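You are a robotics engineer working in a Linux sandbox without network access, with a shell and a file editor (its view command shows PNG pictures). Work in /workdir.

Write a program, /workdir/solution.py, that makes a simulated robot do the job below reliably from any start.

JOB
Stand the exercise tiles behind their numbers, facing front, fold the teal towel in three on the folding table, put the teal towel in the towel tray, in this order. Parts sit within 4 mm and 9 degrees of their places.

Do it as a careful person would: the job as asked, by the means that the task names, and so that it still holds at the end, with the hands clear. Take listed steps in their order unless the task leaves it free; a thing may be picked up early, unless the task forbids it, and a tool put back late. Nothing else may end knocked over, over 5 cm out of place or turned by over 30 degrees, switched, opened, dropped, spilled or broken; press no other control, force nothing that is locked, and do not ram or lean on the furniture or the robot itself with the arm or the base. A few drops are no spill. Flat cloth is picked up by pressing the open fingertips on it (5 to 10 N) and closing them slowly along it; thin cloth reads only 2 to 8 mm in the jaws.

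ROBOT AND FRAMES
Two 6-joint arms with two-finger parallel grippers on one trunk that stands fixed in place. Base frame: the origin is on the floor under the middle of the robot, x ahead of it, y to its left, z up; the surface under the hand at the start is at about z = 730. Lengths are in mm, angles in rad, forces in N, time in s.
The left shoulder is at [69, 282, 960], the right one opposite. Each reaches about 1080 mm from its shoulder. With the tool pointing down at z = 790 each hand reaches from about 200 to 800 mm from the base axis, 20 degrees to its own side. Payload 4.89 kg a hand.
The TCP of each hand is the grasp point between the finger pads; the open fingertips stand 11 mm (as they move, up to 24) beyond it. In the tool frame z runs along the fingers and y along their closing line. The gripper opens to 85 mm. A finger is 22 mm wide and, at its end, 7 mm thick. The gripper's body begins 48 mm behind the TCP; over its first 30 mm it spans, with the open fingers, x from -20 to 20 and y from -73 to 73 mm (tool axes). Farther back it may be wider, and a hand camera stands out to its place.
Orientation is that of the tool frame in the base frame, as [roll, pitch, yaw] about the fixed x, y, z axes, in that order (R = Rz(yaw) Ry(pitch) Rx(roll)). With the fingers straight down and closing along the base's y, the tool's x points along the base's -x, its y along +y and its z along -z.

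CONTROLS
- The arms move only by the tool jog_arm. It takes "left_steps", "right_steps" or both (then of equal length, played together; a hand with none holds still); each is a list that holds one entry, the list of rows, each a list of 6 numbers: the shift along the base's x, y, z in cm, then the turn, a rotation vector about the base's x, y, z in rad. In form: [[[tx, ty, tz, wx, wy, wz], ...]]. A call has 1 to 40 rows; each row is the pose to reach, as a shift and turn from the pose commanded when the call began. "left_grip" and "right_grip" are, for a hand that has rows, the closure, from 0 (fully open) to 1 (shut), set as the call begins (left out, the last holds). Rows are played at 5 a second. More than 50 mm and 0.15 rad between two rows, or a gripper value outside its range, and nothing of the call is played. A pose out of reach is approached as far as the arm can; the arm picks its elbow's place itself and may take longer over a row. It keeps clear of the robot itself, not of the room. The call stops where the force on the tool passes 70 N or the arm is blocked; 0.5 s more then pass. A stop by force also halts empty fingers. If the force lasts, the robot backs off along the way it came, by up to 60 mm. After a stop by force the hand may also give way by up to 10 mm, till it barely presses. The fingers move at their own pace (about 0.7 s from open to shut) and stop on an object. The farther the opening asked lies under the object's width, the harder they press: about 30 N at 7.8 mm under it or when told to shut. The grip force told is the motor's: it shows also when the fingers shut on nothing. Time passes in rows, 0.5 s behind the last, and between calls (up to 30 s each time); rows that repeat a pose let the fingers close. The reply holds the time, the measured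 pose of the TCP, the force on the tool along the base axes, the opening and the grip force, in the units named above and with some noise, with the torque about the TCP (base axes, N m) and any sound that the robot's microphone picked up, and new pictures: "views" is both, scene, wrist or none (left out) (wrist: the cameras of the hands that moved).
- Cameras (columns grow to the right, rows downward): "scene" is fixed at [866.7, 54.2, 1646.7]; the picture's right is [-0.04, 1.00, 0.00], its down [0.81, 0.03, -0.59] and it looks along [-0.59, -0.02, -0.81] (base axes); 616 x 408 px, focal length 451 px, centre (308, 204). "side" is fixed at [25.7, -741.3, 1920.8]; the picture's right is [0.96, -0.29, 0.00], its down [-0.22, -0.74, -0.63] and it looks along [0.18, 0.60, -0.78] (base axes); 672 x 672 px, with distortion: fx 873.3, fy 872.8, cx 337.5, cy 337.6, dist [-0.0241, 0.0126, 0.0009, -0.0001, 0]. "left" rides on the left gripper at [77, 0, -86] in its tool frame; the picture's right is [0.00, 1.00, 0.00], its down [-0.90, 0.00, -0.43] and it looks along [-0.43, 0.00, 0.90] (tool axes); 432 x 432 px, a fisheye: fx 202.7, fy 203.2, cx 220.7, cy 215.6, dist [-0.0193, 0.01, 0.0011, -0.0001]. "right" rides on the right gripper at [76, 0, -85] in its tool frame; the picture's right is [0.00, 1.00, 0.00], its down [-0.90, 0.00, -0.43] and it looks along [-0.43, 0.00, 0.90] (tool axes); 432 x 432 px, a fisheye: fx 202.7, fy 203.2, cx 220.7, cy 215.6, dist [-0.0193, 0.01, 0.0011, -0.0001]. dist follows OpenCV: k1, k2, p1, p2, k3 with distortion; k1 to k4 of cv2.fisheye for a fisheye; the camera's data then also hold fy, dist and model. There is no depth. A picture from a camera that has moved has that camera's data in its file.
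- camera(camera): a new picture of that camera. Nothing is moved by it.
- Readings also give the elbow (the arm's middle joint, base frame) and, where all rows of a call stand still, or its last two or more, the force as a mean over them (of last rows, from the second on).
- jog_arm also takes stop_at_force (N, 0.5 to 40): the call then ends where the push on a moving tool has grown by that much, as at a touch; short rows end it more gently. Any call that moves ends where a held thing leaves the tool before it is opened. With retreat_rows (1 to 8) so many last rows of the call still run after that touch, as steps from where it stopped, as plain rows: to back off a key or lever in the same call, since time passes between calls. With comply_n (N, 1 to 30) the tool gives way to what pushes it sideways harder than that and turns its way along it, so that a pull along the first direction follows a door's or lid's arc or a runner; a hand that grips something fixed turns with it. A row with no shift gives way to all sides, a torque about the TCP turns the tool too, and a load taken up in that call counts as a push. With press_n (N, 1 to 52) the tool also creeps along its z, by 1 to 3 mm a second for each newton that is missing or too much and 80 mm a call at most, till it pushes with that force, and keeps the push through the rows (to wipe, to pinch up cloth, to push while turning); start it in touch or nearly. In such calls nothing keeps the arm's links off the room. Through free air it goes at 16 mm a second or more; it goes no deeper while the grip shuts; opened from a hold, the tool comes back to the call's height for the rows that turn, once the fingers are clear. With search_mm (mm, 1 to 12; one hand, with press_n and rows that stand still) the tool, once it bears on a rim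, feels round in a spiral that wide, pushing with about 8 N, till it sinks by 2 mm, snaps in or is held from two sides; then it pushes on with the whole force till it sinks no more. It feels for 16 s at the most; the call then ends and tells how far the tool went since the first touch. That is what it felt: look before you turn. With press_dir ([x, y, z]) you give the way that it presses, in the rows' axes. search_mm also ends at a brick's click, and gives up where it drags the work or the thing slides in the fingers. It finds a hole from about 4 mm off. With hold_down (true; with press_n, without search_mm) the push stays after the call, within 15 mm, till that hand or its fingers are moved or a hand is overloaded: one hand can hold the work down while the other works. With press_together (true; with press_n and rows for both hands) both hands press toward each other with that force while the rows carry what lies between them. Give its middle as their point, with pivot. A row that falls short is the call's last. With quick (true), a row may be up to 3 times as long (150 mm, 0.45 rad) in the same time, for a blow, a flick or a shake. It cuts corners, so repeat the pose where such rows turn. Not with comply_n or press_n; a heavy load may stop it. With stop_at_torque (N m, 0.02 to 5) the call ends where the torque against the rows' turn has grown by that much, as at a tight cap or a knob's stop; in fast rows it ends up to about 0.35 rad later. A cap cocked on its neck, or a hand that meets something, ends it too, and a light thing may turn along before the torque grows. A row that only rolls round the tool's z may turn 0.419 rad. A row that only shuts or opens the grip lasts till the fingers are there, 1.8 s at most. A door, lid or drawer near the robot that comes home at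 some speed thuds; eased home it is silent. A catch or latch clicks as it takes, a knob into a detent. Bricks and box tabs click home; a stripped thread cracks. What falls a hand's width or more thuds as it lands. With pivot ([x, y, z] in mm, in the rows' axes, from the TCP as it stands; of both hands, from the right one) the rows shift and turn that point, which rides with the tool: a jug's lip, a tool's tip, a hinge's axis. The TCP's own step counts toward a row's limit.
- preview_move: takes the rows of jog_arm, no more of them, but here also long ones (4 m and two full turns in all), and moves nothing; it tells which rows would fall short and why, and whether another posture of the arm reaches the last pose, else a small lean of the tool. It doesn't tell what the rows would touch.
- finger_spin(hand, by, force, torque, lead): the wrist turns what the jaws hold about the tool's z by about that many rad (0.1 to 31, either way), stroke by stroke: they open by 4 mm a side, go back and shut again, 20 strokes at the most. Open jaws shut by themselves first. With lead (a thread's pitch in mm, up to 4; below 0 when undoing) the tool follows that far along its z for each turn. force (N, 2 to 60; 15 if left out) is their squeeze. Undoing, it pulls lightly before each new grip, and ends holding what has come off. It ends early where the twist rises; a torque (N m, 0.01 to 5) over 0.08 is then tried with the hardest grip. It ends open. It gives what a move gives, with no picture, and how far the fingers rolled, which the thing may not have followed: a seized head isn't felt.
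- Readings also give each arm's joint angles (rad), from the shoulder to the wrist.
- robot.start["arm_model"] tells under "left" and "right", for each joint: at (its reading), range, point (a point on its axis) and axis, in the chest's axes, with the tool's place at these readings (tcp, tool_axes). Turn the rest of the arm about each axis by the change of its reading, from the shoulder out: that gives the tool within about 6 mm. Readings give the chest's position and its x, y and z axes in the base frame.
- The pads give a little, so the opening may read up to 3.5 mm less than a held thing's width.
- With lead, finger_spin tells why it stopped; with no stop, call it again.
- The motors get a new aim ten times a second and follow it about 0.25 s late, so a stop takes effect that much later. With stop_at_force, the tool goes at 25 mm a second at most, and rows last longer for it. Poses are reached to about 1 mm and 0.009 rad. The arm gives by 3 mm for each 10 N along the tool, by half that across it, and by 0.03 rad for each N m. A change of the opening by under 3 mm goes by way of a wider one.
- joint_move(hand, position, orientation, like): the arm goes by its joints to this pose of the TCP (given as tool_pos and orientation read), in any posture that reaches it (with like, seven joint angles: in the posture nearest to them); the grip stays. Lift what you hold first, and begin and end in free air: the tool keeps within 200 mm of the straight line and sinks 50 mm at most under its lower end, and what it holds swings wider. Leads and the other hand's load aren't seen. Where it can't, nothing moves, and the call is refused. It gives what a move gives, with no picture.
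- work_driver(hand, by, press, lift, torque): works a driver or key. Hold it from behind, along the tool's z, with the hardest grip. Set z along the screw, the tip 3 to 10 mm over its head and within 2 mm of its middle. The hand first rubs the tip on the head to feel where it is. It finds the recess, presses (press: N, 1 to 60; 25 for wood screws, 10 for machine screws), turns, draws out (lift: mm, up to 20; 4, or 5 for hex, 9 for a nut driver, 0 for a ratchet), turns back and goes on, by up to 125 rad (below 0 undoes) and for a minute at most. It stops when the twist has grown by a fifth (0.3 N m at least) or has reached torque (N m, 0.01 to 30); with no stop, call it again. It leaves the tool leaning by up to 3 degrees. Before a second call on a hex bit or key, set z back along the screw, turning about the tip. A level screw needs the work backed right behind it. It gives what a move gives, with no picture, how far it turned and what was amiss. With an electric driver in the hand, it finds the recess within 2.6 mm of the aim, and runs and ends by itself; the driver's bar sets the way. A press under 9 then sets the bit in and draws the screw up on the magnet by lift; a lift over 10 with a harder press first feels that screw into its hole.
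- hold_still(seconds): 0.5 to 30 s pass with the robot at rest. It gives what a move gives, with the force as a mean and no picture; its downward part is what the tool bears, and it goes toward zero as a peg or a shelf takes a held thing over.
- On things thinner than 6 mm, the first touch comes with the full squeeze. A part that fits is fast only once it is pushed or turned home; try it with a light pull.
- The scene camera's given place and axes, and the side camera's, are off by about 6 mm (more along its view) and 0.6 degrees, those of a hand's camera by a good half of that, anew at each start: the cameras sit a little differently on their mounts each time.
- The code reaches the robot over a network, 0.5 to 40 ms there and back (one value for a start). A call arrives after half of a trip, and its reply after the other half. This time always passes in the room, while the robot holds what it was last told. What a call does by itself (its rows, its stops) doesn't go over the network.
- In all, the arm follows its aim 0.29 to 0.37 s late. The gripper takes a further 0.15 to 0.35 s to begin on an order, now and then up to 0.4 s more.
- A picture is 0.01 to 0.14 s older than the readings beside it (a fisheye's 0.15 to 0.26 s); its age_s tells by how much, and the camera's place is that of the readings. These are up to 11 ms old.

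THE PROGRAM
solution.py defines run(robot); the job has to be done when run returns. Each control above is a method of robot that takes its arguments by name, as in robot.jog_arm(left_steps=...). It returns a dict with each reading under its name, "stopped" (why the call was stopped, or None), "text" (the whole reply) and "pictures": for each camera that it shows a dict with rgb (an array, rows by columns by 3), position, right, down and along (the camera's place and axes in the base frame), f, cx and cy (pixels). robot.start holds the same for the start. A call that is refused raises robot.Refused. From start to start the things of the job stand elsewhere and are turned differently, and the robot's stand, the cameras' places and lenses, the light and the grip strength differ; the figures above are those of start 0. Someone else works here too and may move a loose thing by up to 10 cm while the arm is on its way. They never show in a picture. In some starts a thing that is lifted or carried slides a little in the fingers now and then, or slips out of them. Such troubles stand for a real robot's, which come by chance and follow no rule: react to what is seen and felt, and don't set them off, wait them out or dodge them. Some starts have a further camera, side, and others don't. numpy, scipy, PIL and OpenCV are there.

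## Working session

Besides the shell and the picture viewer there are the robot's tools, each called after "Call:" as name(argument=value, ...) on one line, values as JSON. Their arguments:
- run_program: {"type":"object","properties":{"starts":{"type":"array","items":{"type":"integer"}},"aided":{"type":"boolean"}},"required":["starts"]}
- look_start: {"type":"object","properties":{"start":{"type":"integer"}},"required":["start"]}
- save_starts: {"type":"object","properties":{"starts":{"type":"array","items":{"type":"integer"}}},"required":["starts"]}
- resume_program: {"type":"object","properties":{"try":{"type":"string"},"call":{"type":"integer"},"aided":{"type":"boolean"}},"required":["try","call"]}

Start 0 reads:
time: 0.0
left_tool_pos: [648.3, 323.5, 1040.1]
left_orientation: [3.141, 0.0, 3.141]
left_force: [-0.2, 0.1, -1.2]
left_ft_torque: [-0.03, 0.01, 0.02]
left_grip_width: 85.1
left_grasp_force: 0.1
left_joint angles: [-0.065, 0.237, 0.0, 1.569, 1.806, 1.571, -0.065]
left_elbow: [160.3, 418.9, 1374.1]
right_tool_pos: [553.5, -283.0, 1000.4]
right_orientation: [-3.142, 0.0, -3.142]
right_force: [-0.2, 0.1, 0.3]
right_ft_torque: [0.02, 0.02, 0.0]
right_grip_width: 85.2
right_grasp_force: 0.0
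right_joint angles: [0.007, 0.068, 0.0, 1.873, 1.941, 1.571, 0.007]
right_elbow: [89.4, -411.7, 1384.4]
chest position: [0.0, -0.0, 959.9]
chest axes: [[1.0, 0.0, 0.0], [0.0, 1.0, 0.0], [0.0, 0.0, 1.0]]
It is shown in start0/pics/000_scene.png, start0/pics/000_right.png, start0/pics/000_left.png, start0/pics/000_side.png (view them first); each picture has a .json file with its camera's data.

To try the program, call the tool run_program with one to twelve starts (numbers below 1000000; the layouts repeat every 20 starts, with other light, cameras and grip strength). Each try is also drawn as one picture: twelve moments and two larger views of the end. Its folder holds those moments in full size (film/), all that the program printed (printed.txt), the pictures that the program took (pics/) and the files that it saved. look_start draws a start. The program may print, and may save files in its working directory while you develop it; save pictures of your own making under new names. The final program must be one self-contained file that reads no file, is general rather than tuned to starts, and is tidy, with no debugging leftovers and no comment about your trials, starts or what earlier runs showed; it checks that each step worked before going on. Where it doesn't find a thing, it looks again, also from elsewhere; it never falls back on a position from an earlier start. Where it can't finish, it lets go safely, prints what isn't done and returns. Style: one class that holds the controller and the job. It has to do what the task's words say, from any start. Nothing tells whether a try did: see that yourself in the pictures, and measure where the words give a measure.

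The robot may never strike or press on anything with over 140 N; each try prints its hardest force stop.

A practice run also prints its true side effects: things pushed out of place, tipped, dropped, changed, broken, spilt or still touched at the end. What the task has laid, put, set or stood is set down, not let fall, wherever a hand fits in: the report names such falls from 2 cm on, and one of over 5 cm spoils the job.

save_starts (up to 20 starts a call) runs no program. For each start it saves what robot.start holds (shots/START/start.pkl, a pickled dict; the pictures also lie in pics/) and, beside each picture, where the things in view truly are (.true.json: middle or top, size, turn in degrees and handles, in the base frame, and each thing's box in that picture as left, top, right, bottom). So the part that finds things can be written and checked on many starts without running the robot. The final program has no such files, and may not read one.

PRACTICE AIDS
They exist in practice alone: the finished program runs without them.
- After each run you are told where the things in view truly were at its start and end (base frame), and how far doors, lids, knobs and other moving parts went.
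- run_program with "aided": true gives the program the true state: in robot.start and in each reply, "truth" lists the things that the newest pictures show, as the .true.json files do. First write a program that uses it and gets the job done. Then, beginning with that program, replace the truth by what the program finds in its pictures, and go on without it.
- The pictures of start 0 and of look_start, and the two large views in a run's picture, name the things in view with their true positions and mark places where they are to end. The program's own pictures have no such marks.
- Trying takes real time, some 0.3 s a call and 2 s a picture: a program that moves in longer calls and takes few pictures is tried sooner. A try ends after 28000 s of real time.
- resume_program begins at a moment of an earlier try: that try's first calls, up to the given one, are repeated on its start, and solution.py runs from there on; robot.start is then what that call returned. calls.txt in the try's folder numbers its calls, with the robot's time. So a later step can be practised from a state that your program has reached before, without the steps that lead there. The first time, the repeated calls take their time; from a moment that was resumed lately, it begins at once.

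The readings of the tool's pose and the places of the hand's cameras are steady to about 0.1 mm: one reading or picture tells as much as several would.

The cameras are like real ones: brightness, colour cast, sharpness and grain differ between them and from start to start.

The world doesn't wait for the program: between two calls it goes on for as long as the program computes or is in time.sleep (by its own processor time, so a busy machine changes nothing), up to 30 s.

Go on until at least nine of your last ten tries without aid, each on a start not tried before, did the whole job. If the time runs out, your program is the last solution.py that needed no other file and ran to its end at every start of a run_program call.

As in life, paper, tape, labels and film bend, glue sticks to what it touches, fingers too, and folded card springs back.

```bash
cd /workdir; ls -laR . | head -50; cat start0/pics/*.json; nproc; free -g; python3 -V; python3 -c "import cv2,scipy,numpy;print(cv2.__version__,scipy.__version__,numpy.__version__)"
```

```text
.:
total 16
drwxr-xr-x  4 agent agent 4096 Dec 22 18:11 .
drwxr-xr-x 22 root  root  4096 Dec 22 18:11 ..
drwxr-xr-x  2 agent agent 4096 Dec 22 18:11 pics
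drwxr-xr-x  3 agent agent 4096 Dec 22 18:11 start0

./pics:
total 8
drwxr-xr-x 2 agent agent 4096 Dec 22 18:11 .
drwxr-xr-x 4 agent agent 4096 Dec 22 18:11 ..

./start0:
total 12
drwxr-xr-x 3 agent agent 4096 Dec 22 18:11 .
drwxr-xr-x 4 agent agent 4096 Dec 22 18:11 ..
drwxr-xr-x 2 agent agent 4096 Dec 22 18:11 pics

./start0/pics:
total 1496
drwxr-xr-x 2 agent agent   4096 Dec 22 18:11 .
drwxr-xr-x 3 agent agent   4096 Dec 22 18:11 ..
-rw-r--r-- 1 agent agent    268 Jan  1  1970 000_left.json
-rw-r--r-- 1 agent agent 262683 Jan  1  1970 000_left.png
-rw-r--r-- 1 agent agent    270 Jan  1  1970 000_right.json
-rw-r--r-- 1 agent agent 266592 Jan  1  1970 000_right.png
-rw-r--r-- 1 agent agent    194 Jan  1  1970 000_scene.json
-rw-r--r-- 1 agent agent 359051 Jan  1  1970 000_scene.png
-rw-r--r-- 1 agent agent    273 Jan  1  1970 000_side.json
-rw-r--r-- 1 agent agent 609745 Jan  1  1970 000_side.png
{"position": [571.9, 323.0, 1125.7], "right": [0.0001, 1.0, -0.0021], "down": [0.9026, 0.0008, 0.4304], "along": [0.4304, -0.002, -0.9026], "f": 202.7, "cx": 220.7, "cy": 215.6, "fy": 203.2, "dist": [-0.0193, 0.01, 0.0011, -0.0001], "model": "fisheye", "age_s": 0.218}{"position": [477.3, -282.7, 1086.2], "right": [0.0005, 1.0, -0.0018], "down": [0.9027, 0.0003, 0.4302], "along": [0.4302, -0.0018, -0.9027], "f": 202.7, "cx": 220.7, "cy": 215.6, "fy": 203.2, "dist": [-0.0193, 0.01, 0.0011, -0.0001], "model": "fisheye", "age_s": 0.184}{"position": [866.7, 54.2, 1646.7], "right": [-0.0409, 0.9992, 0.0], "down": [0.8075, 0.033, -0.5889], "along": [-0.5884, -0.0241, -0.8082], "f": 451.0, "cx": 308.0, "cy": 204.0, "age_s": 0.041}{"position": [25.7, -741.3, 1920.8], "right": [0.958, -0.2866, 0.0], "down": [-0.2223, -0.743, -0.6313], "along": [0.1809, 0.6048, -0.7755], "f": 873.3, "cx":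 337.5, "cy": 337.6, "fy": 872.8, "dist": [-0.0241, 0.0126, 0.0009, -0.0001, 0], "model": "radial", "age_s": 0.031}2
               total        used        free      shared  buff/cache   available
Mem:               3           0           3           0           0           3
Swap:              0           0           0
Python 3.13.15
4.12.0 1.16.1 2.3.5
```

View /workdir/start0/pics/000_scene.png

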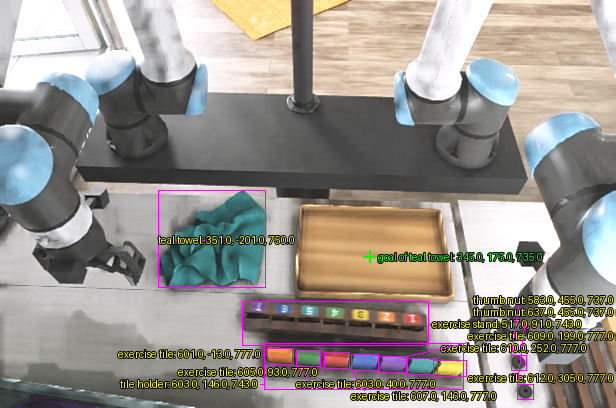

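View /workdir/start0/pics/000_side.png

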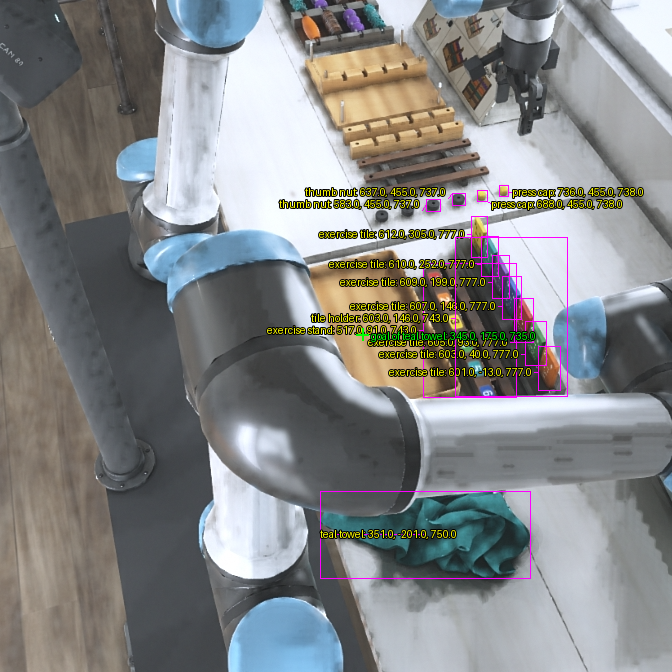

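View /workdir/start0/pics/000_left.png

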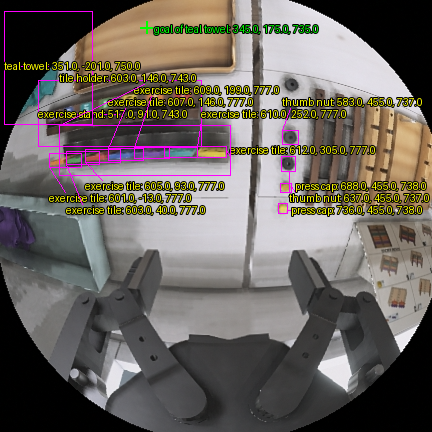

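View /workdir/start0/pics/000_right.png

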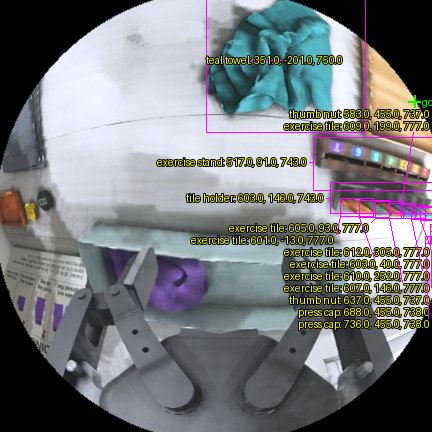

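Call:
save_starts(starts=[0,1,2,3,4,5,6,7,8,9,10,11,12,13,14,15,16,17,18,19])

```text
shots/0: start.pkl, pics/000_scene.true.json, pics/000_right.true.json, pics/000_left.true.json, pics/000_side.true.json
shots/1: start.pkl, pics/000_scene.true.json, pics/000_right.true.json, pics/000_left.true.json, pics/000_side.true.json
shots/2: start.pkl, pics/000_scene.true.json, pics/000_right.true.json, pics/000_left.true.json, pics/000_side.true.json
shots/3: start.pkl, pics/000_scene.true.json, pics/000_right.true.json, pics/000_left.true.json, pics/000_side.true.json
shots/4: start.pkl, pics/000_scene.true.json, pics/000_right.true.json, pics/000_left.true.json, pics/000_side.true.json
shots/5: start.pkl, pics/000_scene.true.json, pics/000_right.true.json, pics/000_left.true.json, pics/000_side.true.json
shots/6: start.pkl, pics/000_scene.true.json, pics/000_right.true.json, pics/000_left.true.json, pics/000_side.true.json
shots/7: start.pkl, pics/000_scene.true.json, pics/000_right.true.json, pics/000_left.true.json, pics/000_side.true.json
shots/8: start.pkl, pics/000_scene.true.json, pics/000_right.true.json, pics/000_left.true.json, pics/000_side.true.json
shots/9: start.pkl, pics/000_scene.true.json, pics/000_right.true.json, pics/000_left.true.json, pics/000_side.true.json
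shots/10: start.pkl, pics/000_scene.true.json, pics/000_right.true.json, pics/000_left.true.json, pics/000_side.true.json
shots/11: start.pkl, pics/000_scene.true.json, pics/000_right.true.json, pics/000_left.true.json, pics/000_side.true.json
shots/12: start.pkl, pics/000_scene.true.json, pics/000_right.true.json, pics/000_left.true.json, pics/000_side.true.json
shots/13: start.pkl, pics/000_scene.true.json, pics/000_right.true.json, pics/000_left.true.json, pics/000_side.true.json
shots/14: start.pkl, pics/000_scene.true.json, pics/000_right.true.json, pics/000_left.true.json, pics/000_side.true.json
shots/15: start.pkl, pics/000_scene.true.json, pics/000_right.true.json, pics/000_left.true.json, pics/000_side.true.json
shots/16: start.pkl, pics/000_scene.true.json, pics/000_right.true.json, pics/000_left.true.json, pics/000_side.true.json
shots/17: start.pkl, pics/000_scene.true.json, pics/000_right.true.json, pics/000_left.true.json, pics/000_side.true.json
shots/18: start.pkl, pics/000_scene.true.json, pics/000_right.true.json, pics/000_left.true.json, pics/000_side.true.json
shots/19: start.pkl, pics/000_scene.true.json, pics/000_right.true.json, pics/000_left.true.json, pics/000_side.true.json
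```

```bash
cd /workdir; ls -R shots/0; cat shots/0/pics/000_scene.true.json; echo; python3 -c "
import pickle
s=pickle.load(open('shots/0/start.pkl','rb'))
for k,v in s.items():
    if k=='pictures':
        for c,p in v.items(): print(c,{a:(b if a!='rgb' else b.shape) for a,b in p.items()})
    else: print(k,':',v)
"
```

```text
shots/0:
pics
start.pkl

shots/0/pics:
000_left.json
000_left.png
000_left.true.json
000_right.json
000_right.png
000_right.true.json
000_scene.json
000_scene.png
000_scene.true.json
000_side.json
000_side.png
000_side.true.json
{"time_s": 0.0, "things": [{"name": "exercise stand", "centre": [517.0, 91.0, 743.0], "size": [377.0, 56.0, 26.0], "yaw": -92.0, "tilt": 0, "foot_top_z": [730.0, 756.0], "box": [242, 301, 428, 345]}, {"name": "exercise tile", "centre": [605.0, 93.0, 777.0], "size": [45.0, 8.0, 74.0], "yaw": -92.0, "tilt": 0, "foot_top_z": [740.0, 814.0], "box": [324, 352, 349, 368]}, {"name": "exercise tile", "centre": [601.0, -13.0, 777.0], "size": [45.0, 8.0, 74.0], "yaw": -92.0, "tilt": 0, "foot_top_z": [740.0, 814.0], "box": [267, 348, 293, 364]}, {"name": "exercise tile", "centre": [612.0, 305.0, 777.0], "size": [45.0, 8.0, 74.0], "yaw": -92.0, "tilt": 0, "foot_top_z": [740.0, 814.0], "box": [433, 360, 466, 376]}, {"name": "exercise tile", "centre": [603.0, 40.0, 777.0], "size": [45.0, 8.0, 74.0], "yaw": -92.0, "tilt": 0, "foot_top_z": [740.0, 814.0], "box": [296, 350, 320, 366]}, {"name": "exercise tile", "centre": [610.0, 252.0, 777.0], "size": [45.0, 8.0, 74.0], "yaw": -92.0, "tilt": 0, "foot_top_z": [740.0, 814.0], "box": [406, 358, 437, 374]}, {"name": "exercise tile", "centre": [607.0, 146.0, 777.0], "size": [45.0, 8.0, 74.0], "yaw": -92.0, "tilt": 0, "foot_top_z": [740.0, 814.0], "box": [351, 354, 378, 370]}, {"name": "exercise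 tile", "centre": [609.0, 199.0, 777.0], "size": [45.0, 8.0, 74.0], "yaw": -92.0, "tilt": 0, "foot_top_z": [740.0, 814.0], "box": [378, 356, 407, 372]}, {"name": "teal towel", "centre": [351.0, -201.0, 750.0], "corners": [[172.0, -141.0, 733.0], [260.0, -238.0, 744.0], [452.0, -269.0, 753.0], [436.0, -81.0, 743.0]], "top_z": 804.0, "own_corners": [[349.0, -227.0, 733.0], [418.0, -303.0, 737.0], [436.0, -81.0, 743.0], [172.0, -141.0, 733.0]], "lies_open": 0.33, "box": [158, 190, 265, 287]}, {"name": "folding table", "top": [585.0, -345.0, 730.0], "size": [1430.0, 770.0], "yaw": -90.0}, {"name": "towel tray", "top": [345.0, 175.0, 735.0], "size": [328.0, 218.0], "yaw": -90.0}, {"name": "thumb nut", "centre": [637.0, 455.0, 737.0], "size": [26.0, 26.0, 14.0], "yaw": -90.0, "tilt": 0, "foot_top_z": [730.0, 744.0], "box": [517, 384, 533, 399]}, {"name": "press cap", "centre": [688.0, 455.0, 738.0], "size": [18.0, 18.0, 16.0], "yaw": -90.0, "tilt": 0, "foot_top_z": [730.0, 746.0]}, {"name": "thumb nut", "centre": [583.0, 455.0, 737.0], "size": [26.0, 26.0, 14.0], "yaw": -90.0, "tilt": 0, "foot_top_z": [730.0, 744.0], "box": [511, 355, 526, 370]}, {"name": "press cap", "centre": [736.0, 455.0, 738.0], "size": [18.0, 18.0, 16.0], "yaw": -90.0, "tilt": 0, "foot_top_z": [730.0, 746.0]}, {"name": "tile holder", "centre": [603.0, 146.0, 743.0], "size": [377.0, 56.0, 26.0], "yaw": -92.0, "tilt": 0, "foot_top_z": [730.0, 756.0], "box": [264, 343, 463, 389]}]}
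stopped : None
text : time: 0.0
left_tool_pos: [648.3, 323.5, 1040.1]
left_orientation: [3.141, 0.0, 3.141]
left_force: [-0.2, 0.1, -1.2]
left_ft_torque: [-0.03, 0.01, 0.02]
left_grip_width: 85.1
left_grasp_force: 0.1
left_joint angles: [-0.065, 0.237, 0.0, 1.569, 1.806, 1.571, -0.065]
left_elbow: [160.3, 418.9, 1374.1]
right_tool_pos: [553.5, -283.0, 1000.4]
right_orientation: [-3.142, 0.0, -3.142]
right_force: [-0.2, 0.1, 0.3]
right_ft_torque: [0.02, 0.02, 0.0]
right_grip_width: 85.2
right_grasp_force: 0.0
right_joint angles: [0.007, 0.068, 0.0, 1.873, 1.941, 1.571, 0.007]
right_elbow: [89.4, -411.7, 1384.4]
chest position: [0.0, -0.0, 959.9]
chest axes: [[1.0, 0.0, 0.0], [0.0, 1.0, 0.0], [0.0, 0.0, 1.0]]
time : 0.0
left_tool_pos : [648.3, 323.5, 1040.1]
left_orientation : [3.141, 0.0, 3.141]
left_force : [-0.2, 0.1, -1.2]
left_ft_torque : [-0.03, 0.01, 0.02]
left_grip_width : 85.1
left_grasp_force : 0.1
left_joint angles : [-0.065, 0.237, 0.0, 1.569, 1.806, 1.571, -0.065]
left_elbow : [160.3, 418.9, 1374.1]
right_tool_pos : [553.5, -283.0, 1000.4]
right_orientation : [-3.142, 0.0, -3.142]
right_force : [-0.2, 0.1, 0.3]
right_ft_torque : [0.02, 0.02, 0.0]
right_grip_width : 85.2
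right_grasp_force : 0.0
right_joint angles : [0.007, 0.068, 0.0, 1.873, 1.941, 1.571, 0.007]
right_elbow : [89.4, -411.7, 1384.4]
chest position : [0.0, -0.0, 959.9]
chest axes : [[1.0, 0.0, 0.0], [0.0, 1.0, 0.0], [0.0, 0.0, 1.0]]
scene {'position': array([ 866.7,   54.2, 1646.7]), 'right': array([-0.0409,  0.9992,  0.    ]), 'down': array([ 0.8075,  0.033 , -0.5889]), 'along': array([-0.5884, -0.0241, -0.8082]), 'f': 451.0, 'cx': 308.0, 'cy': 204.0, 'age_s': 0.041, 'rgb': (408, 616, 3)}
right {'position': array([ 477.3, -282.7, 1086.2]), 'right': array([ 5.0e-04,  1.0e+00, -1.8e-03]), 'down': array([9.027e-01, 3.000e-04, 4.302e-01]), 'along': array([ 0.4302, -0.0018, -0.9027]), 'f': 202.7, 'cx': 220.7, 'cy': 215.6, 'fy': 203.2, 'dist': array([-0.0193,  0.01  ,  0.0011, -0.0001]), 'model': 'fisheye', 'age_s': 0.184, 'rgb': (432, 432, 3)}
left {'position': array([ 571.9,  323. , 1125.7]), 'right': array([ 1.0e-04,  1.0e+00, -2.1e-03]), 'down': array([9.026e-01, 8.000e-04, 4.304e-01]), 'along': array([ 0.4304, -0.002 , -0.9026]), 'f': 202.7, 'cx': 220.7, 'cy': 215.6, 'fy': 203.2, 'dist': array([-0.0193,  0.01  ,  0.0011, -0.0001]), 'model': 'fisheye', 'age_s': 0.218, 'rgb': (432, 432, 3)}
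side {'position': array([  25.7, -741.3, 1920.8]), 'right': array([ 0.958 , -0.2866,  0.    ]), 'down': array([-0.2223, -0.743 , -0.6313]), 'along': array([ 0.1809,  0.6048, -0.7755]), 'f': 873.3, 'cx': 337.5, 'cy': 337.6, 'fy': 872.8, 'dist': array([-0.0241,  0.0126,  0.0009, -0.0001,  0.    ]), 'model': 'radial', 'age_s': 0.031, 'rgb': (672, 672, 3)}
arm_model : {'left': {'at': [-0.06423, 0.23667, 0.0, 1.56853, 1.80554, 1.57045, -0.06405], 'range': [[-2.96706, 2.96706], [-1.65806, 1.95477], [0.0, 0.0], [0.03491, 2.86234], [-1.15192, 4.76475], [-2.96706, 2.96706], [-3.05433, 3.05433]], 'point': [[60.0, 420.0, 0.0], [68.9, 282.3, 0.0], [68.9, 282.3, 0.0], [159.9, 419.4, 413.1], [540.4, 443.9, 322.0], [548.6, 317.1, 322.0], [648.4, 323.5, 222.1]], 'axis': [[0.0, 0.0, -1.0], [-0.0642, 0.9979, 0.0], [0.0, 0.0, 0.0], [-0.0642, 0.9979, 0.0], [0.0642, -0.9979, 0.0], [0.9979, 0.0642, 0.0002], [-0.0003, 0.0003, 1.0]], 'slides': [False, False, False, False, False, False, False], 'tcp': [648.4, 323.5, 80.0], 'tool_axes': [[-1.0, -0.0002, -0.0003], [-0.0002, 1.0, -0.0003], [0.0003, -0.0003, -1.0]]}, 'right': {'at': [0.00611, 0.06807, 0.0, 1.87221, 1.94028, 1.5708, 0.00611], 'range': [[-2.96706, 2.96706], [-1.65806, 1.95477], [0.0, 0.0], [0.03491, 2.86234], [-1.15192, 4.76475], [-2.96706, 2.96706], [-3.05433, 3.05433]], 'point': [[60.0, -420.0, 0.0], [59.2, -282.0, 0.0], [59.2, -282.0, 0.0], [88.9, -412.8, 424.0], [454.4, -410.6, 282.4], [453.6, -283.6, 282.4], [553.6, -283.0, 182.4]], 'axis': [[0.0, 0.0, 1.0], [-0.0062, 1.0, 0.0], [0.0, 0.0, 0.0], [-0.0062, 1.0, 0.0], [0.0062, -1.0, 0.0], [-1.0, -0.0062, 0.0001], [-0.0001, 0.0, -1.0]], 'slides': [False, False, False, False, False, False, False], 'tcp': [553.6, -283.0, 40.4], 'tool_axes': [[-1.0, 0.0, 0.0001], [0.0, 1.0, 0.0], [-0.0001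, 0.0, -1.0]]}}
```

```bash
cd /workdir; cat > summ.py <<'E'
import json,pickle,glob
for s in range(20):
    st=pickle.load(open(f'shots/{s}/start.pkl','rb'))
    th={}
    for f in glob.glob(f'shots/{s}/pics/*.true.json'):
        for t in json.load(open(f))['things']:
            th[(t['name'],tuple(t.get('centre',t.get('top'))))]=t
    print('==',s,list(st['pictures']),st['left_tool_pos'],st['right_tool_pos'],st['chest position'],st['pictures']['scene']['position'],st['pictures']['scene']['rgb'].shape,st['pictures']['scene']['f'],st['pictures']['left']['rgb'].shape,st['pictures']['left'].get('model'))
    tiles=[]
    oth=[]
    for (n,c),t in sorted(th.items()):
        if n=='exercise tile': tiles.append((c,t['yaw'],t['size']))
        elif n in('exercise stand','tile holder','towel tray','folding table'): print('  ',n,c,t['size'],t['yaw'])
        elif n=='teal towel': print('  ',n,c,t['top_z'],t['lies_open'],t['own_corners'])
        else: oth.append((n,c))
    print('   tiles',len(tiles),[(c[0],c[1],y) for c,y,s in sorted(tiles,key=lambda a:a[0][1])],tiles[0][2])
    print('   other',oth)
E
python3 summ.py
python3 -c "
from PIL import Image
for k in range(2):
  W=Image.new('RGB',(616*3,408*4))
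  for i in range(10):
    W.paste(Image.open(f'shots/{k*10+i}/pics/000_scene.png').resize((616,408)),(616*(i%3),408*(i//3)))
  W.save(f'pics/sc{k}.png')
"
```

```text
== 0 ['scene', 'right', 'left', 'side'] [648.3, 323.5, 1040.1] [553.5, -283.0, 1000.4] [0.0, -0.0, 959.9] [ 866.7   54.2 1646.7] (408, 616, 3) 451.0 (432, 432, 3) fisheye
   exercise stand (517.0, 91.0, 743.0) [377.0, 56.0, 26.0] -92.0
   folding table (585.0, -345.0, 730.0) [1430.0, 770.0] -90.0
   teal towel (351.0, -201.0, 750.0) 804.0 0.33 [[349.0, -227.0, 733.0], [418.0, -303.0, 737.0], [436.0, -81.0, 743.0], [172.0, -141.0, 733.0]]
   tile holder (603.0, 146.0, 743.0) [377.0, 56.0, 26.0] -92.0
   towel tray (345.0, 175.0, 735.0) [328.0, 218.0] -90.0
   tiles 7 [(601.0, -13.0, -92.0), (603.0, 40.0, -92.0), (605.0, 93.0, -92.0), (607.0, 146.0, -92.0), (609.0, 199.0, -92.0), (610.0, 252.0, -92.0), (612.0, 305.0, -92.0)] [45.0, 8.0, 74.0]
   other [('press cap', (688.0, 455.0, 738.0)), ('press cap', (736.0, 455.0, 738.0)), ('thumb nut', (583.0, 455.0, 737.0)), ('thumb nut', (637.0, 455.0, 737.0))]
== 1 ['scene', 'right', 'left', 'side'] [620.4, 235.8, 1071.7] [534.4, -168.1, 1079.5] [0.1, 0.0, 960.0] [  25.3 -743.9 1342.4] (408, 616, 3) 533.9 (432, 432, 3) fisheye
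   exercise stand (521.0, 149.0, 743.0) [377.0, 56.0, 26.0] -94.0
   folding table (585.0, -345.0, 730.0) [1430.0, 770.0] -90.0
   teal towel (351.0, -201.0, 750.0) 804.0 0.33 [[349.0, -227.0, 733.0], [418.0, -303.0, 737.0], [436.0, -81.0, 743.0], [172.0, -141.0, 733.0]]
   tile holder (612.0, 139.0, 743.0) [377.0, 56.0, 26.0] -89.0
   towel tray (345.0, 175.0, 735.0) [328.0, 218.0] -90.0
   tiles 7 [(620.0, -20.0, -89.0), (618.0, 33.0, -89.0), (617.0, 86.0, -89.0), (616.0, 139.0, -89.0), (614.0, 192.0, -89.0), (613.0, 245.0, -89.0), (612.0, 298.0, -89.0)] [45.0, 8.0, 74.0]
   other [('press cap', (688.0, 455.0, 738.0)), ('thumb nut', (529.0, 455.0, 737.0)), ('thumb nut', (583.0, 455.0, 737.0)), ('thumb nut', (637.0, 455.0, 737.0))]
== 2 ['scene', 'right', 'left', 'side'] [571.1, 180.7, 1070.4] [640.6, -350.2, 1030.8] [0.1, -0.2, 960.1] [ 238.1  738.3 1360.5] (408, 616, 3) 508.2 (432, 432, 3) fisheye
   exercise stand (592.0, 14.0, 743.0) [377.0, 56.0, 26.0] -93.0
   folding table (635.0, -445.0, 730.0) [1430.0, 770.0] -90.0
   teal towel (401.0, -301.0, 750.0) 804.0 0.33 [[399.0, -327.0, 733.0], [468.0, -402.0, 737.0], [486.0, -181.0, 743.0], [222.0, -241.0, 733.0]]
   tile holder (680.0, 68.0, 743.0) [377.0, 56.0, 26.0] -90.0
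   towel tray (395.0, 75.0, 735.0) [328.0, 218.0] -90.0
   tiles 7 [(684.0, -91.0, -90.0), (684.0, -38.0, -90.0), (684.0, 15.0, -90.0), (684.0, 68.0, -90.0), (684.0, 121.0, -90.0), (684.0, 174.0, -90.0), (684.0, 227.0, -90.0)] [45.0, 8.0, 74.0]
   other [('purple shorts', (851.0, -478.0, 768.0)), ('thumb nut', (525.0, 355.0, 737.0)), ('thumb nut', (579.0, 355.0, 737.0)), ('wash basket', (869.0, -350.0, 772.0))]
== 3 ['scene', 'right', 'left', 'side'] [625.7, 196.7, 1017.0] [608.2, -316.5, 1066.1] [-0.0, 0.0, 960.0] [ 251.9  750.1 1481.8] (408, 616, 3) 560.5 (432, 432, 3) fisheye
   exercise stand (513.0, 123.0, 743.0) [377.0, 56.0, 26.0] -89.0
   folding table (585.0, -345.0, 730.0) [1430.0, 770.0] -90.0
   teal towel (351.0, -201.0, 750.0) 804.0 0.33 [[349.0, -227.0, 733.0], [418.0, -302.0, 737.0], [436.0, -81.0, 743.0], [172.0, -141.0, 733.0]]
   tile holder (626.0, 139.0, 743.0) [377.0, 56.0, 26.0] -88.0
   towel tray (345.0, 175.0, 735.0) [328.0, 218.0] -90.0
   tiles 7 [(635.0, -19.0, -88.0), (633.0, 34.0, -88.0), (632.0, 87.0, -88.0), (630.0, 140.0, -88.0), (628.0, 193.0, -88.0), (626.0, 245.0, -88.0), (625.0, 298.0, -88.0)] [45.0, 8.0, 74.0]
   other [('press cap', (688.0, 455.0, 738.0)), ('purple shorts', (800.0, -357.0, 768.0)), ('thumb nut', (583.0, 455.0, 737.0)), ('thumb nut', (637.0, 455.0, 737.0))]
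== 4 ['scene', 'right', 'left', 'side'] [541.1, 146.7, 1032.9] [548.0, -414.0, 1037.6] [-0.2, 0.0, 960.0] [ 206.6  735.5 1365.3] (408, 616, 3) 492.5 (432, 432, 3) fisheye
   exercise stand (510.0, 55.0, 743.0) [377.0, 56.0, 26.0] -88.0
   folding table (585.0, -445.0, 730.0) [1430.0, 770.0] -90.0
   teal towel (351.0, -301.0, 750.0) 804.0 0.33 [[349.0, -327.0, 733.0], [418.0, -403.0, 737.0], [436.0, -181.0, 743.0], [172.0, -241.0, 733.0]]
   tile holder (611.0, 74.0, 743.0) [377.0, 56.0, 26.0] -91.0
   towel tray (345.0, 75.0, 735.0) [328.0, 218.0] -90.0
   towel tray (345.0, 75.0, 745.0) [340.0, 230.0, 30.0] -90.0
   tiles 7 [(611.0, -85.0, -91.0), (612.0, -32.0, -91.0), (613.0, 21.0, -91.0), (615.0, 74.0, -91.0), (616.0, 127.0, -91.0), (617.0, 180.0, -91.0), (619.0, 233.0, -91.0)] [45.0, 8.0, 74.0]
   other [('purple shorts', (790.0, -457.0, 768.0)), ('thumb nut', (529.0, 355.0, 737.0)), ('thumb nut', (583.0, 355.0, 737.0))]
== 5 ['scene', 'right', 'left', 'side'] [503.4, 246.6, 1062.0] [592.8, -249.6, 1031.0] [-0.1, -0.0, 960.1] [ 893.8  182.  1565.3] (408, 616, 3) 392.5 (432, 432, 3) fisheye
   exercise stand (520.0, 167.0, 743.0) [377.0, 56.0, 26.0] -91.0
   folding table (585.0, -345.0, 730.0) [1430.0, 770.0] -90.0
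   teal towel (351.0, -201.0, 750.0) 804.0 0.33 [[349.0, -227.0, 733.0], [418.0, -303.0, 737.0], [436.0, -81.0, 743.0], [172.0, -141.0, 733.0]]
   tile holder (596.0, 170.0, 743.0) [377.0, 56.0, 26.0] -90.0
   towel tray (345.0, 175.0, 735.0) [328.0, 218.0] -90.0
   towel tray (345.0, 175.0, 745.0) [340.0, 230.0, 30.0] -90.0
   tiles 7 [(601.0, 11.0, -90.0), (601.0, 64.0, -90.0), (600.0, 117.0, -90.0), (600.0, 170.0, -90.0), (600.0, 223.0, -90.0), (599.0, 276.0, -90.0), (599.0, 329.0, -90.0)] [45.0, 8.0, 74.0]
   other [('purple shorts', (822.0, -399.0, 768.0)), ('thumb nut', (529.0, 455.0, 737.0)), ('wash basket', (823.0, -269.0, 772.0))]
== 6 ['scene', 'right', 'left', 'side'] [588.5, 243.2, 981.7] [513.2, -226.0, 1003.0] [-0.0, 0.2, 960.0] [ 900.8   94.3 1581.6] (408, 616, 3) 430.8 (432, 432, 3) fisheye
   exercise stand (521.0, 139.0, 743.0) [377.0, 56.0, 26.0] -87.0
   folding table (585.0, -345.0, 730.0) [1430.0, 770.0] -90.0
   teal towel (351.0, -201.0, 750.0) 804.0 0.33 [[349.0, -227.0, 733.0], [418.0, -303.0, 737.0], [436.0, -81.0, 743.0], [172.0, -141.0, 733.0]]
   tile holder (617.0, 158.0, 743.0) [377.0, 56.0, 26.0] -87.0
   towel tray (345.0, 175.0, 735.0) [328.0, 218.0] -90.0
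   tiles 7 [(628.0, 0.0, -87.0), (625.0, 53.0, -87.0), (623.0, 105.0, -87.0), (621.0, 158.0, -87.0), (618.0, 211.0, -87.0), (616.0, 264.0, -87.0), (613.0, 317.0, -87.0)] [45.0, 8.0, 74.0]
   other [('press cap', (688.0, 455.0, 738.0)), ('thumb nut', (529.0, 455.0, 737.0)), ('thumb nut', (583.0, 455.0, 737.0)), ('thumb nut', (637.0, 455.0, 737.0))]
== 7 ['scene', 'right', 'left', 'side'] [635.8, 392.9, 1053.0] [534.4, -169.0, 1003.0] [0.0, -0.1, 960.0] [ 918.5 -183.2 1613. ] (408, 616, 3) 469.3 (432, 432, 3) fisheye
   exercise stand (625.0, 194.0, 743.0) [377.0, 56.0, 26.0] -88.0
   folding table (685.0, -295.0, 730.0) [1430.0, 770.0] -90.0
   teal towel (451.0, -151.0, 750.0) 804.0 0.33 [[449.0, -177.0, 733.0], [518.0, -253.0, 737.0], [536.0, -31.0, 743.0], [272.0, -91.0, 733.0]]
   towel tray (445.0, 225.0, 735.0) [328.0, 218.0] -90.0
   tiles 7 [(715.0, 48.0, -90.0), (715.0, 101.0, -90.0), (716.0, 154.0, -90.0), (716.0, 207.0, -90.0), (716.0, 260.0, -90.0), (717.0, 313.0, -90.0), (717.0, 366.0, -90.0)] [45.0, 8.0, 74.0]
   other [('keeper strip', (700.0, 564.0, 746.0)), ('thumb nut', (575.0, 505.0, 737.0)), ('thumb nut', (629.0, 505.0, 737.0)), ('thumb nut', (683.0, 505.0, 737.0)), ('thumb nut', (737.0, 505.0, 737.0))]
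== 8 ['scene', 'right', 'left', 'side'] [521.1, 206.5, 1073.8] [583.5, -190.8, 1005.6] [-0.1, 0.0, 959.9] [ 731.  -361.5 1657.8] (408, 616, 3) 483.8 (432, 432, 3) fisheye
   exercise stand (566.0, 155.0, 743.0) [377.0, 56.0, 26.0] -90.0
   folding table (635.0, -345.0, 730.0) [1430.0, 770.0] -90.0
   teal towel (401.0, -201.0, 750.0) 804.0 0.33 [[399.0, -227.0, 733.0], [468.0, -303.0, 737.0], [486.0, -81.0, 743.0], [222.0, -141.0, 733.0]]
   tile holder (663.0, 160.0, 743.0) [377.0, 56.0, 26.0] -94.0
   towel tray (395.0, 175.0, 735.0) [328.0, 218.0] -90.0
   towel tray (395.0, 175.0, 745.0) [340.0, 230.0, 30.0] -90.0
   tiles 7 [(655.0, 2.0, -94.0), (659.0, 54.0, -94.0), (663.0, 107.0, -94.0), (667.0, 160.0, -94.0), (671.0, 213.0, -94.0), (676.0, 266.0, -94.0), (680.0, 319.0, -94.0)] [45.0, 8.0, 74.0]
   other [('thumb nut', (525.0, 455.0, 737.0)), ('thumb nut', (579.0, 455.0, 737.0)), ('wash basket', (884.0, -285.0, 772.0))]
== 9 ['scene', 'right', 'left', 'side'] [654.3, 402.9, 1063.8] [554.6, -80.4, 1070.1] [-0.0, 0.1, 959.9] [ 798.4  285.1 1671. ] (408, 616, 3) 375.1 (432, 432, 3) fisheye
   exercise stand (512.0, 173.0, 743.0) [377.0, 56.0, 26.0] -89.0
   folding table (585.0, -245.0, 730.0) [1430.0, 770.0] -90.0
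   teal towel (351.0, -101.0, 750.0) 804.0 0.33 [[349.0, -127.0, 733.0], [418.0, -203.0, 737.0], [436.0, 19.0, 743.0], [172.0, -41.0, 733.0]]
   tile holder (606.0, 273.0, 743.0) [377.0, 56.0, 26.0] -94.0
   towel tray (345.0, 275.0, 735.0) [328.0, 218.0] -90.0
   tiles 7 [(598.0, 114.0, -94.0), (602.0, 167.0, -94.0), (606.0, 220.0, -94.0), (610.0, 273.0, -94.0), (614.0, 326.0, -94.0), (618.0, 379.0, -94.0), (622.0, 432.0, -94.0)] [45.0, 8.0, 74.0]
   other [('press cap', (688.0, 555.0, 738.0)), ('press cap', (736.0, 555.0, 738.0)), ('thumb nut', (583.0, 555.0, 737.0)), ('thumb nut', (637.0, 555.0, 737.0))]
== 10 ['scene', 'right', 'left', 'side'] [541.1, 146.1, 985.4] [559.3, -379.1, 1025.9] [0.1, 0.0, 960.0] [ 826.8 -170.9 1682.8] (408, 616, 3) 462.6 (432, 432, 3) fisheye
   exercise stand (528.0, -19.0, 743.0) [377.0, 56.0, 26.0] -87.0
   folding table (585.0, -395.0, 730.0) [1430.0, 770.0] -90.0
   teal towel (351.0, -251.0, 750.0) 804.0 0.33 [[349.0, -277.0, 733.0], [418.0, -352.0, 737.0], [436.0, -131.0, 743.0], [172.0, -191.0, 733.0]]
   tile holder (642.0, 112.0, 743.0) [377.0, 56.0, 26.0] -93.0
   towel tray (345.0, 125.0, 735.0) [328.0, 218.0] -90.0
   towel tray (345.0, 125.0, 745.0) [340.0, 230.0, 30.0] -90.0
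   tiles 7 [(639.0, -47.0, -93.0), (641.0, 6.0, -93.0), (644.0, 59.0, -93.0), (646.0, 112.0, -93.0), (649.0, 165.0, -93.0), (651.0, 218.0, -93.0), (654.0, 271.0, -93.0)] [45.0, 8.0, 74.0]
   other [('thumb nut', (475.0, 405.0, 737.0)), ('thumb nut', (529.0, 405.0, 737.0)), ('thumb nut', (583.0, 405.0, 737.0))]
== 11 ['scene', 'right', 'left', 'side'] [576.3, 193.2, 1075.9] [539.1, -311.5, 1080.2] [0.1, 0.0, 960.0] [ 232.4 -814.2 1409.6] (408, 616, 3) 536.4 (432, 432, 3) fisheye
   exercise stand (539.0, -2.0, 743.0) [377.0, 56.0, 26.0] -98.0
   folding table (585.0, -395.0, 730.0) [1430.0, 770.0] -90.0
   teal towel (351.0, -251.0, 750.0) 804.0 0.33 [[349.0, -277.0, 733.0], [418.0, -353.0, 737.0], [436.0, -131.0, 743.0], [172.0, -191.0, 733.0]]
   tile holder (651.0, 85.0, 743.0) [377.0, 56.0, 26.0] -94.0
   towel tray (345.0, 125.0, 735.0) [328.0, 218.0] -90.0
   tiles 7 [(643.0, -73.0, -94.0), (647.0, -21.0, -94.0), (651.0, 32.0, -94.0), (655.0, 85.0, -94.0), (659.0, 138.0, -94.0), (662.0, 191.0, -94.0), (666.0, 244.0, -94.0)] [45.0, 8.0, 74.0]
   other [('thumb nut', (475.0, 405.0, 737.0)), ('thumb nut', (529.0, 405.0, 737.0)), ('thumb nut', (583.0, 405.0, 737.0)), ('thumb nut', (637.0, 405.0, 737.0))]
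== 12 ['scene', 'right', 'left', 'side'] [665.6, 425.2, 1010.4] [536.8, -161.1, 1073.1] [0.1, 0.1, 960.0] [ 377.3 1173.9 1638.9] (408, 616, 3) 560.5 (432, 432, 3) fisheye
   exercise stand (525.0, 190.0, 743.0) [377.0, 56.0, 26.0] -84.0
   folding table (585.0, -245.0, 730.0) [1430.0, 770.0] -90.0
   teal towel (351.0, -101.0, 750.0) 804.0 0.33 [[349.0, -127.0, 733.0], [418.0, -203.0, 737.0], [436.0, 19.0, 743.0], [172.0, -41.0, 733.0]]
   tile holder (624.0, 236.0, 743.0) [377.0, 56.0, 26.0] -89.0
   towel tray (345.0, 275.0, 735.0) [328.0, 218.0] -90.0
   tiles 7 [(632.0, 77.0, -89.0), (631.0, 130.0, -89.0), (629.0, 183.0, -89.0), (628.0, 236.0, -89.0), (627.0, 289.0, -89.0), (626.0, 342.0, -89.0), (624.0, 395.0, -89.0)] [45.0, 8.0, 74.0]
   other [('press cap', (688.0, 555.0, 738.0)), ('press cap', (736.0, 555.0, 738.0)), ('thumb nut', (583.0, 555.0, 737.0)), ('thumb nut', (637.0, 555.0, 737.0))]
== 13 ['scene', 'right', 'left', 'side'] [491.8, 388.9, 1058.1] [540.1, -149.8, 1042.1] [-0.1, -0.0, 960.0] [ 871.2   92.2 1570.4] (408, 616, 3) 462.7 (432, 432, 3) fisheye
   exercise stand (516.0, 255.0, 743.0) [377.0, 56.0, 26.0] -90.0
   folding table (585.0, -245.0, 730.0) [1430.0, 770.0] -90.0
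   teal towel (351.0, -101.0, 750.0) 804.0 0.33 [[349.0, -127.0, 733.0], [418.0, -203.0, 737.0], [436.0, 19.0, 743.0], [172.0, -41.0, 733.0]]
   tile holder (591.0, 228.0, 743.0) [377.0, 56.0, 26.0] -91.0
   towel tray (345.0, 275.0, 735.0) [328.0, 218.0] -90.0
   towel tray (345.0, 275.0, 745.0) [340.0, 230.0, 30.0] -90.0
   tiles 7 [(592.0, 69.0, -91.0), (593.0, 122.0, -91.0), (594.0, 175.0, -91.0), (595.0, 228.0, -91.0), (596.0, 281.0, -91.0), (597.0, 334.0, -91.0), (598.0, 387.0, -91.0)] [45.0, 8.0, 74.0]
   other [('thumb nut', (475.0, 555.0, 737.0)), ('thumb nut', (529.0, 555.0, 737.0)), ('thumb nut', (583.0, 555.0, 737.0))]
== 14 ['scene', 'right', 'left', 'side'] [508.1, 326.0, 1057.1] [546.5, -124.9, 977.0] [0.1, 0.1, 960.0] [  36.6 1004.1 1767.3] (408, 616, 3) 560.5 (432, 432, 3) fisheye
   exercise stand (517.0, 223.0, 743.0) [377.0, 56.0, 26.0] -92.0
   folding table (585.0, -245.0, 730.0) [1430.0, 770.0] -90.0
   teal towel (351.0, -101.0, 750.0) 804.0 0.33 [[349.0, -127.0, 733.0], [418.0, -203.0, 737.0], [436.0, 19.0, 743.0], [172.0, -41.0, 733.0]]
   tile holder (612.0, 247.0, 743.0) [377.0, 56.0, 26.0] -87.0
   towel tray (345.0, 275.0, 735.0) [328.0, 218.0] -90.0
   towel tray (345.0, 275.0, 745.0) [340.0, 230.0, 30.0] -90.0
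   tiles 7 [(624.0, 89.0, -87.0), (621.0, 142.0, -87.0), (619.0, 195.0, -87.0), (616.0, 248.0, -87.0), (613.0, 300.0, -87.0), (611.0, 353.0, -87.0), (608.0, 406.0, -87.0)] [45.0, 8.0, 74.0]
   other [('purple shorts', (797.0, -247.0, 768.0)), ('thumb nut', (529.0, 555.0, 737.0)), ('wash basket', (799.0, -117.0, 772.0))]
== 15 ['scene', 'right', 'left', 'side'] [520.0, 338.5, 1019.7] [558.2, -51.6, 1073.8] [0.1, -0.1, 960.1] [ 697.2  501.2 1632.1] (408, 616, 3) 363.8 (432, 432, 3) fisheye
   exercise stand (533.0, 212.0, 743.0) [377.0, 56.0, 26.0] -92.0
   folding table (585.0, -245.0, 730.0) [1430.0, 770.0] -90.0
   teal towel (351.0, -101.0, 750.0) 804.0 0.33 [[349.0, -127.0, 733.0], [418.0, -203.0, 737.0], [436.0, 19.0, 743.0], [172.0, -41.0, 733.0]]
   tile holder (614.0, 251.0, 743.0) [377.0, 56.0, 26.0] -90.0
   towel tray (345.0, 275.0, 735.0) [328.0, 218.0] -90.0
   towel tray (345.0, 275.0, 745.0) [340.0, 230.0, 30.0] -90.0
   tiles 7 [(618.0, 92.0, -90.0), (618.0, 145.0, -90.0), (618.0, 198.0, -90.0), (618.0, 251.0, -90.0), (618.0, 304.0, -90.0), (618.0, 357.0, -90.0), (617.0, 410.0, -90.0)] [45.0, 8.0, 74.0]
   other [('thumb nut', (475.0, 555.0, 737.0)), ('thumb nut', (529.0, 555.0, 737.0)), ('thumb nut', (583.0, 555.0, 737.0))]
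== 16 ['scene', 'right', 'left', 'side'] [604.6, 305.5, 1065.0] [506.2, -240.6, 1018.1] [0.1, -0.0, 960.1] [1008.1   88.1 1571.7] (408, 616, 3) 434.6 (432, 432, 3) fisheye
   exercise stand (628.0, 86.0, 743.0) [377.0, 56.0, 26.0] -85.0
   folding table (685.0, -345.0, 730.0) [1430.0, 770.0] -90.0
   teal towel (451.0, -201.0, 750.0) 804.0 0.33 [[449.0, -227.0, 733.0], [518.0, -303.0, 737.0], [536.0, -81.0, 743.0], [272.0, -141.0, 733.0]]
   tile holder (720.0, 138.0, 743.0) [377.0, 56.0, 26.0] -91.0
   towel tray (445.0, 175.0, 735.0) [328.0, 218.0] -90.0
   tiles 7 [(721.0, -22.0, -91.0), (722.0, 31.0, -91.0), (723.0, 84.0, -91.0), (724.0, 137.0, -91.0), (725.0, 190.0, -91.0), (726.0, 243.0, -91.0), (727.0, 296.0, -91.0)] [45.0, 8.0, 74.0]
   other [('thumb nut', (575.0, 455.0, 737.0)), ('thumb nut', (629.0, 455.0, 737.0)), ('thumb nut', (683.0, 455.0, 737.0)), ('thumb nut', (737.0, 455.0, 737.0))]
== 17 ['scene', 'right', 'left', 'side'] [595.7, 129.9, 1063.5] [479.4, -354.8, 1058.7] [-0.1, -0.1, 959.9] [ 927.7 -527.4 1917.6] (408, 616, 3) 560.5 (432, 432, 3) fisheye
   exercise stand (574.0, 25.0, 743.0) [377.0, 56.0, 26.0] -89.0
   folding table (635.0, -445.0, 730.0) [1430.0, 770.0] -90.0
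   teal towel (401.0, -301.0, 750.0) 804.0 0.33 [[399.0, -327.0, 733.0], [468.0, -402.0, 737.0], [486.0, -181.0, 743.0], [222.0, -241.0, 733.0]]
   tile holder (653.0, 34.0, 743.0) [377.0, 56.0, 26.0] -91.0
   towel tray (395.0, 75.0, 735.0) [328.0, 218.0] -90.0
   towel tray (395.0, 75.0, 745.0) [340.0, 230.0, 30.0] -90.0
   tiles 7 [(654.0, -125.0, -91.0), (655.0, -72.0, -91.0), (656.0, -19.0, -91.0), (657.0, 34.0, -91.0), (657.0, 87.0, -91.0), (658.0, 140.0, -91.0), (659.0, 193.0, -91.0)] [45.0, 8.0, 74.0]
   other [('thumb nut', (525.0, 355.0, 737.0)), ('thumb nut', (579.0, 355.0, 737.0)), ('thumb nut', (633.0, 355.0, 737.0))]
== 18 ['scene', 'right', 'left', 'side'] [519.1, 382.2, 1026.0] [544.2, -134.7, 1079.3] [-0.2, -0.0, 960.1] [ 930.3  329.7 1518.9] (408, 616, 3) 392.9 (432, 432, 3) fisheye
   exercise stand (527.0, 274.0, 743.0) [377.0, 56.0, 26.0] -93.0
   folding table (585.0, -245.0, 730.0) [1430.0, 770.0] -90.0
   teal towel (351.0, -101.0, 750.0) 804.0 0.33 [[349.0, -127.0, 733.0], [418.0, -203.0, 737.0], [436.0, 19.0, 743.0], [172.0, -41.0, 733.0]]
   tile holder (616.0, 255.0, 743.0) [377.0, 56.0, 26.0] -90.0
   towel tray (345.0, 275.0, 735.0) [328.0, 218.0] -90.0
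   towel tray (345.0, 275.0, 745.0) [340.0, 230.0, 30.0] -90.0
   tiles 7 [(620.0, 96.0, -90.0), (620.0, 149.0, -90.0), (620.0, 202.0, -90.0), (620.0, 255.0, -90.0), (620.0, 308.0, -90.0), (620.0, 361.0, -90.0), (620.0, 414.0, -90.0)] [45.0, 8.0, 74.0]
   other [('thumb nut', (475.0, 555.0, 737.0)), ('thumb nut', (529.0, 555.0, 737.0)), ('thumb nut', (583.0, 555.0, 737.0))]
== 19 ['scene', 'right', 'left', 'side'] [629.0, 406.3, 997.3] [575.3, -153.9, 1046.7] [0.0, 0.0, 960.1] [ 829.3  327.5 1598.1] (408, 616, 3) 369.4 (432, 432, 3) fisheye
   exercise stand (514.0, 265.0, 743.0) [377.0, 56.0, 26.0] -91.0
   folding table (585.0, -245.0, 730.0) [1430.0, 770.0] -90.0
   teal towel (351.0, -101.0, 750.0) 804.0 0.33 [[349.0, -127.0, 733.0], [418.0, -203.0, 737.0], [436.0, 19.0, 743.0], [172.0, -41.0, 733.0]]
   tile holder (611.0, 226.0, 743.0) [377.0, 56.0, 26.0] -85.0
   towel tray (345.0, 275.0, 735.0) [328.0, 218.0] -90.0
   tiles 7 [(628.0, 68.0, -85.0), (624.0, 121.0, -85.0), (619.0, 174.0, -85.0), (615.0, 227.0, -85.0), (611.0, 279.0, -85.0), (607.0, 332.0, -85.0), (602.0, 385.0, -85.0)] [45.0, 8.0, 74.0]
   other [('press cap', (688.0, 555.0, 738.0)), ('thumb nut', (529.0, 555.0, 737.0)), ('thumb nut', (583.0, 555.0, 737.0)), ('thumb nut', (637.0, 555.0, 737.0))]
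```

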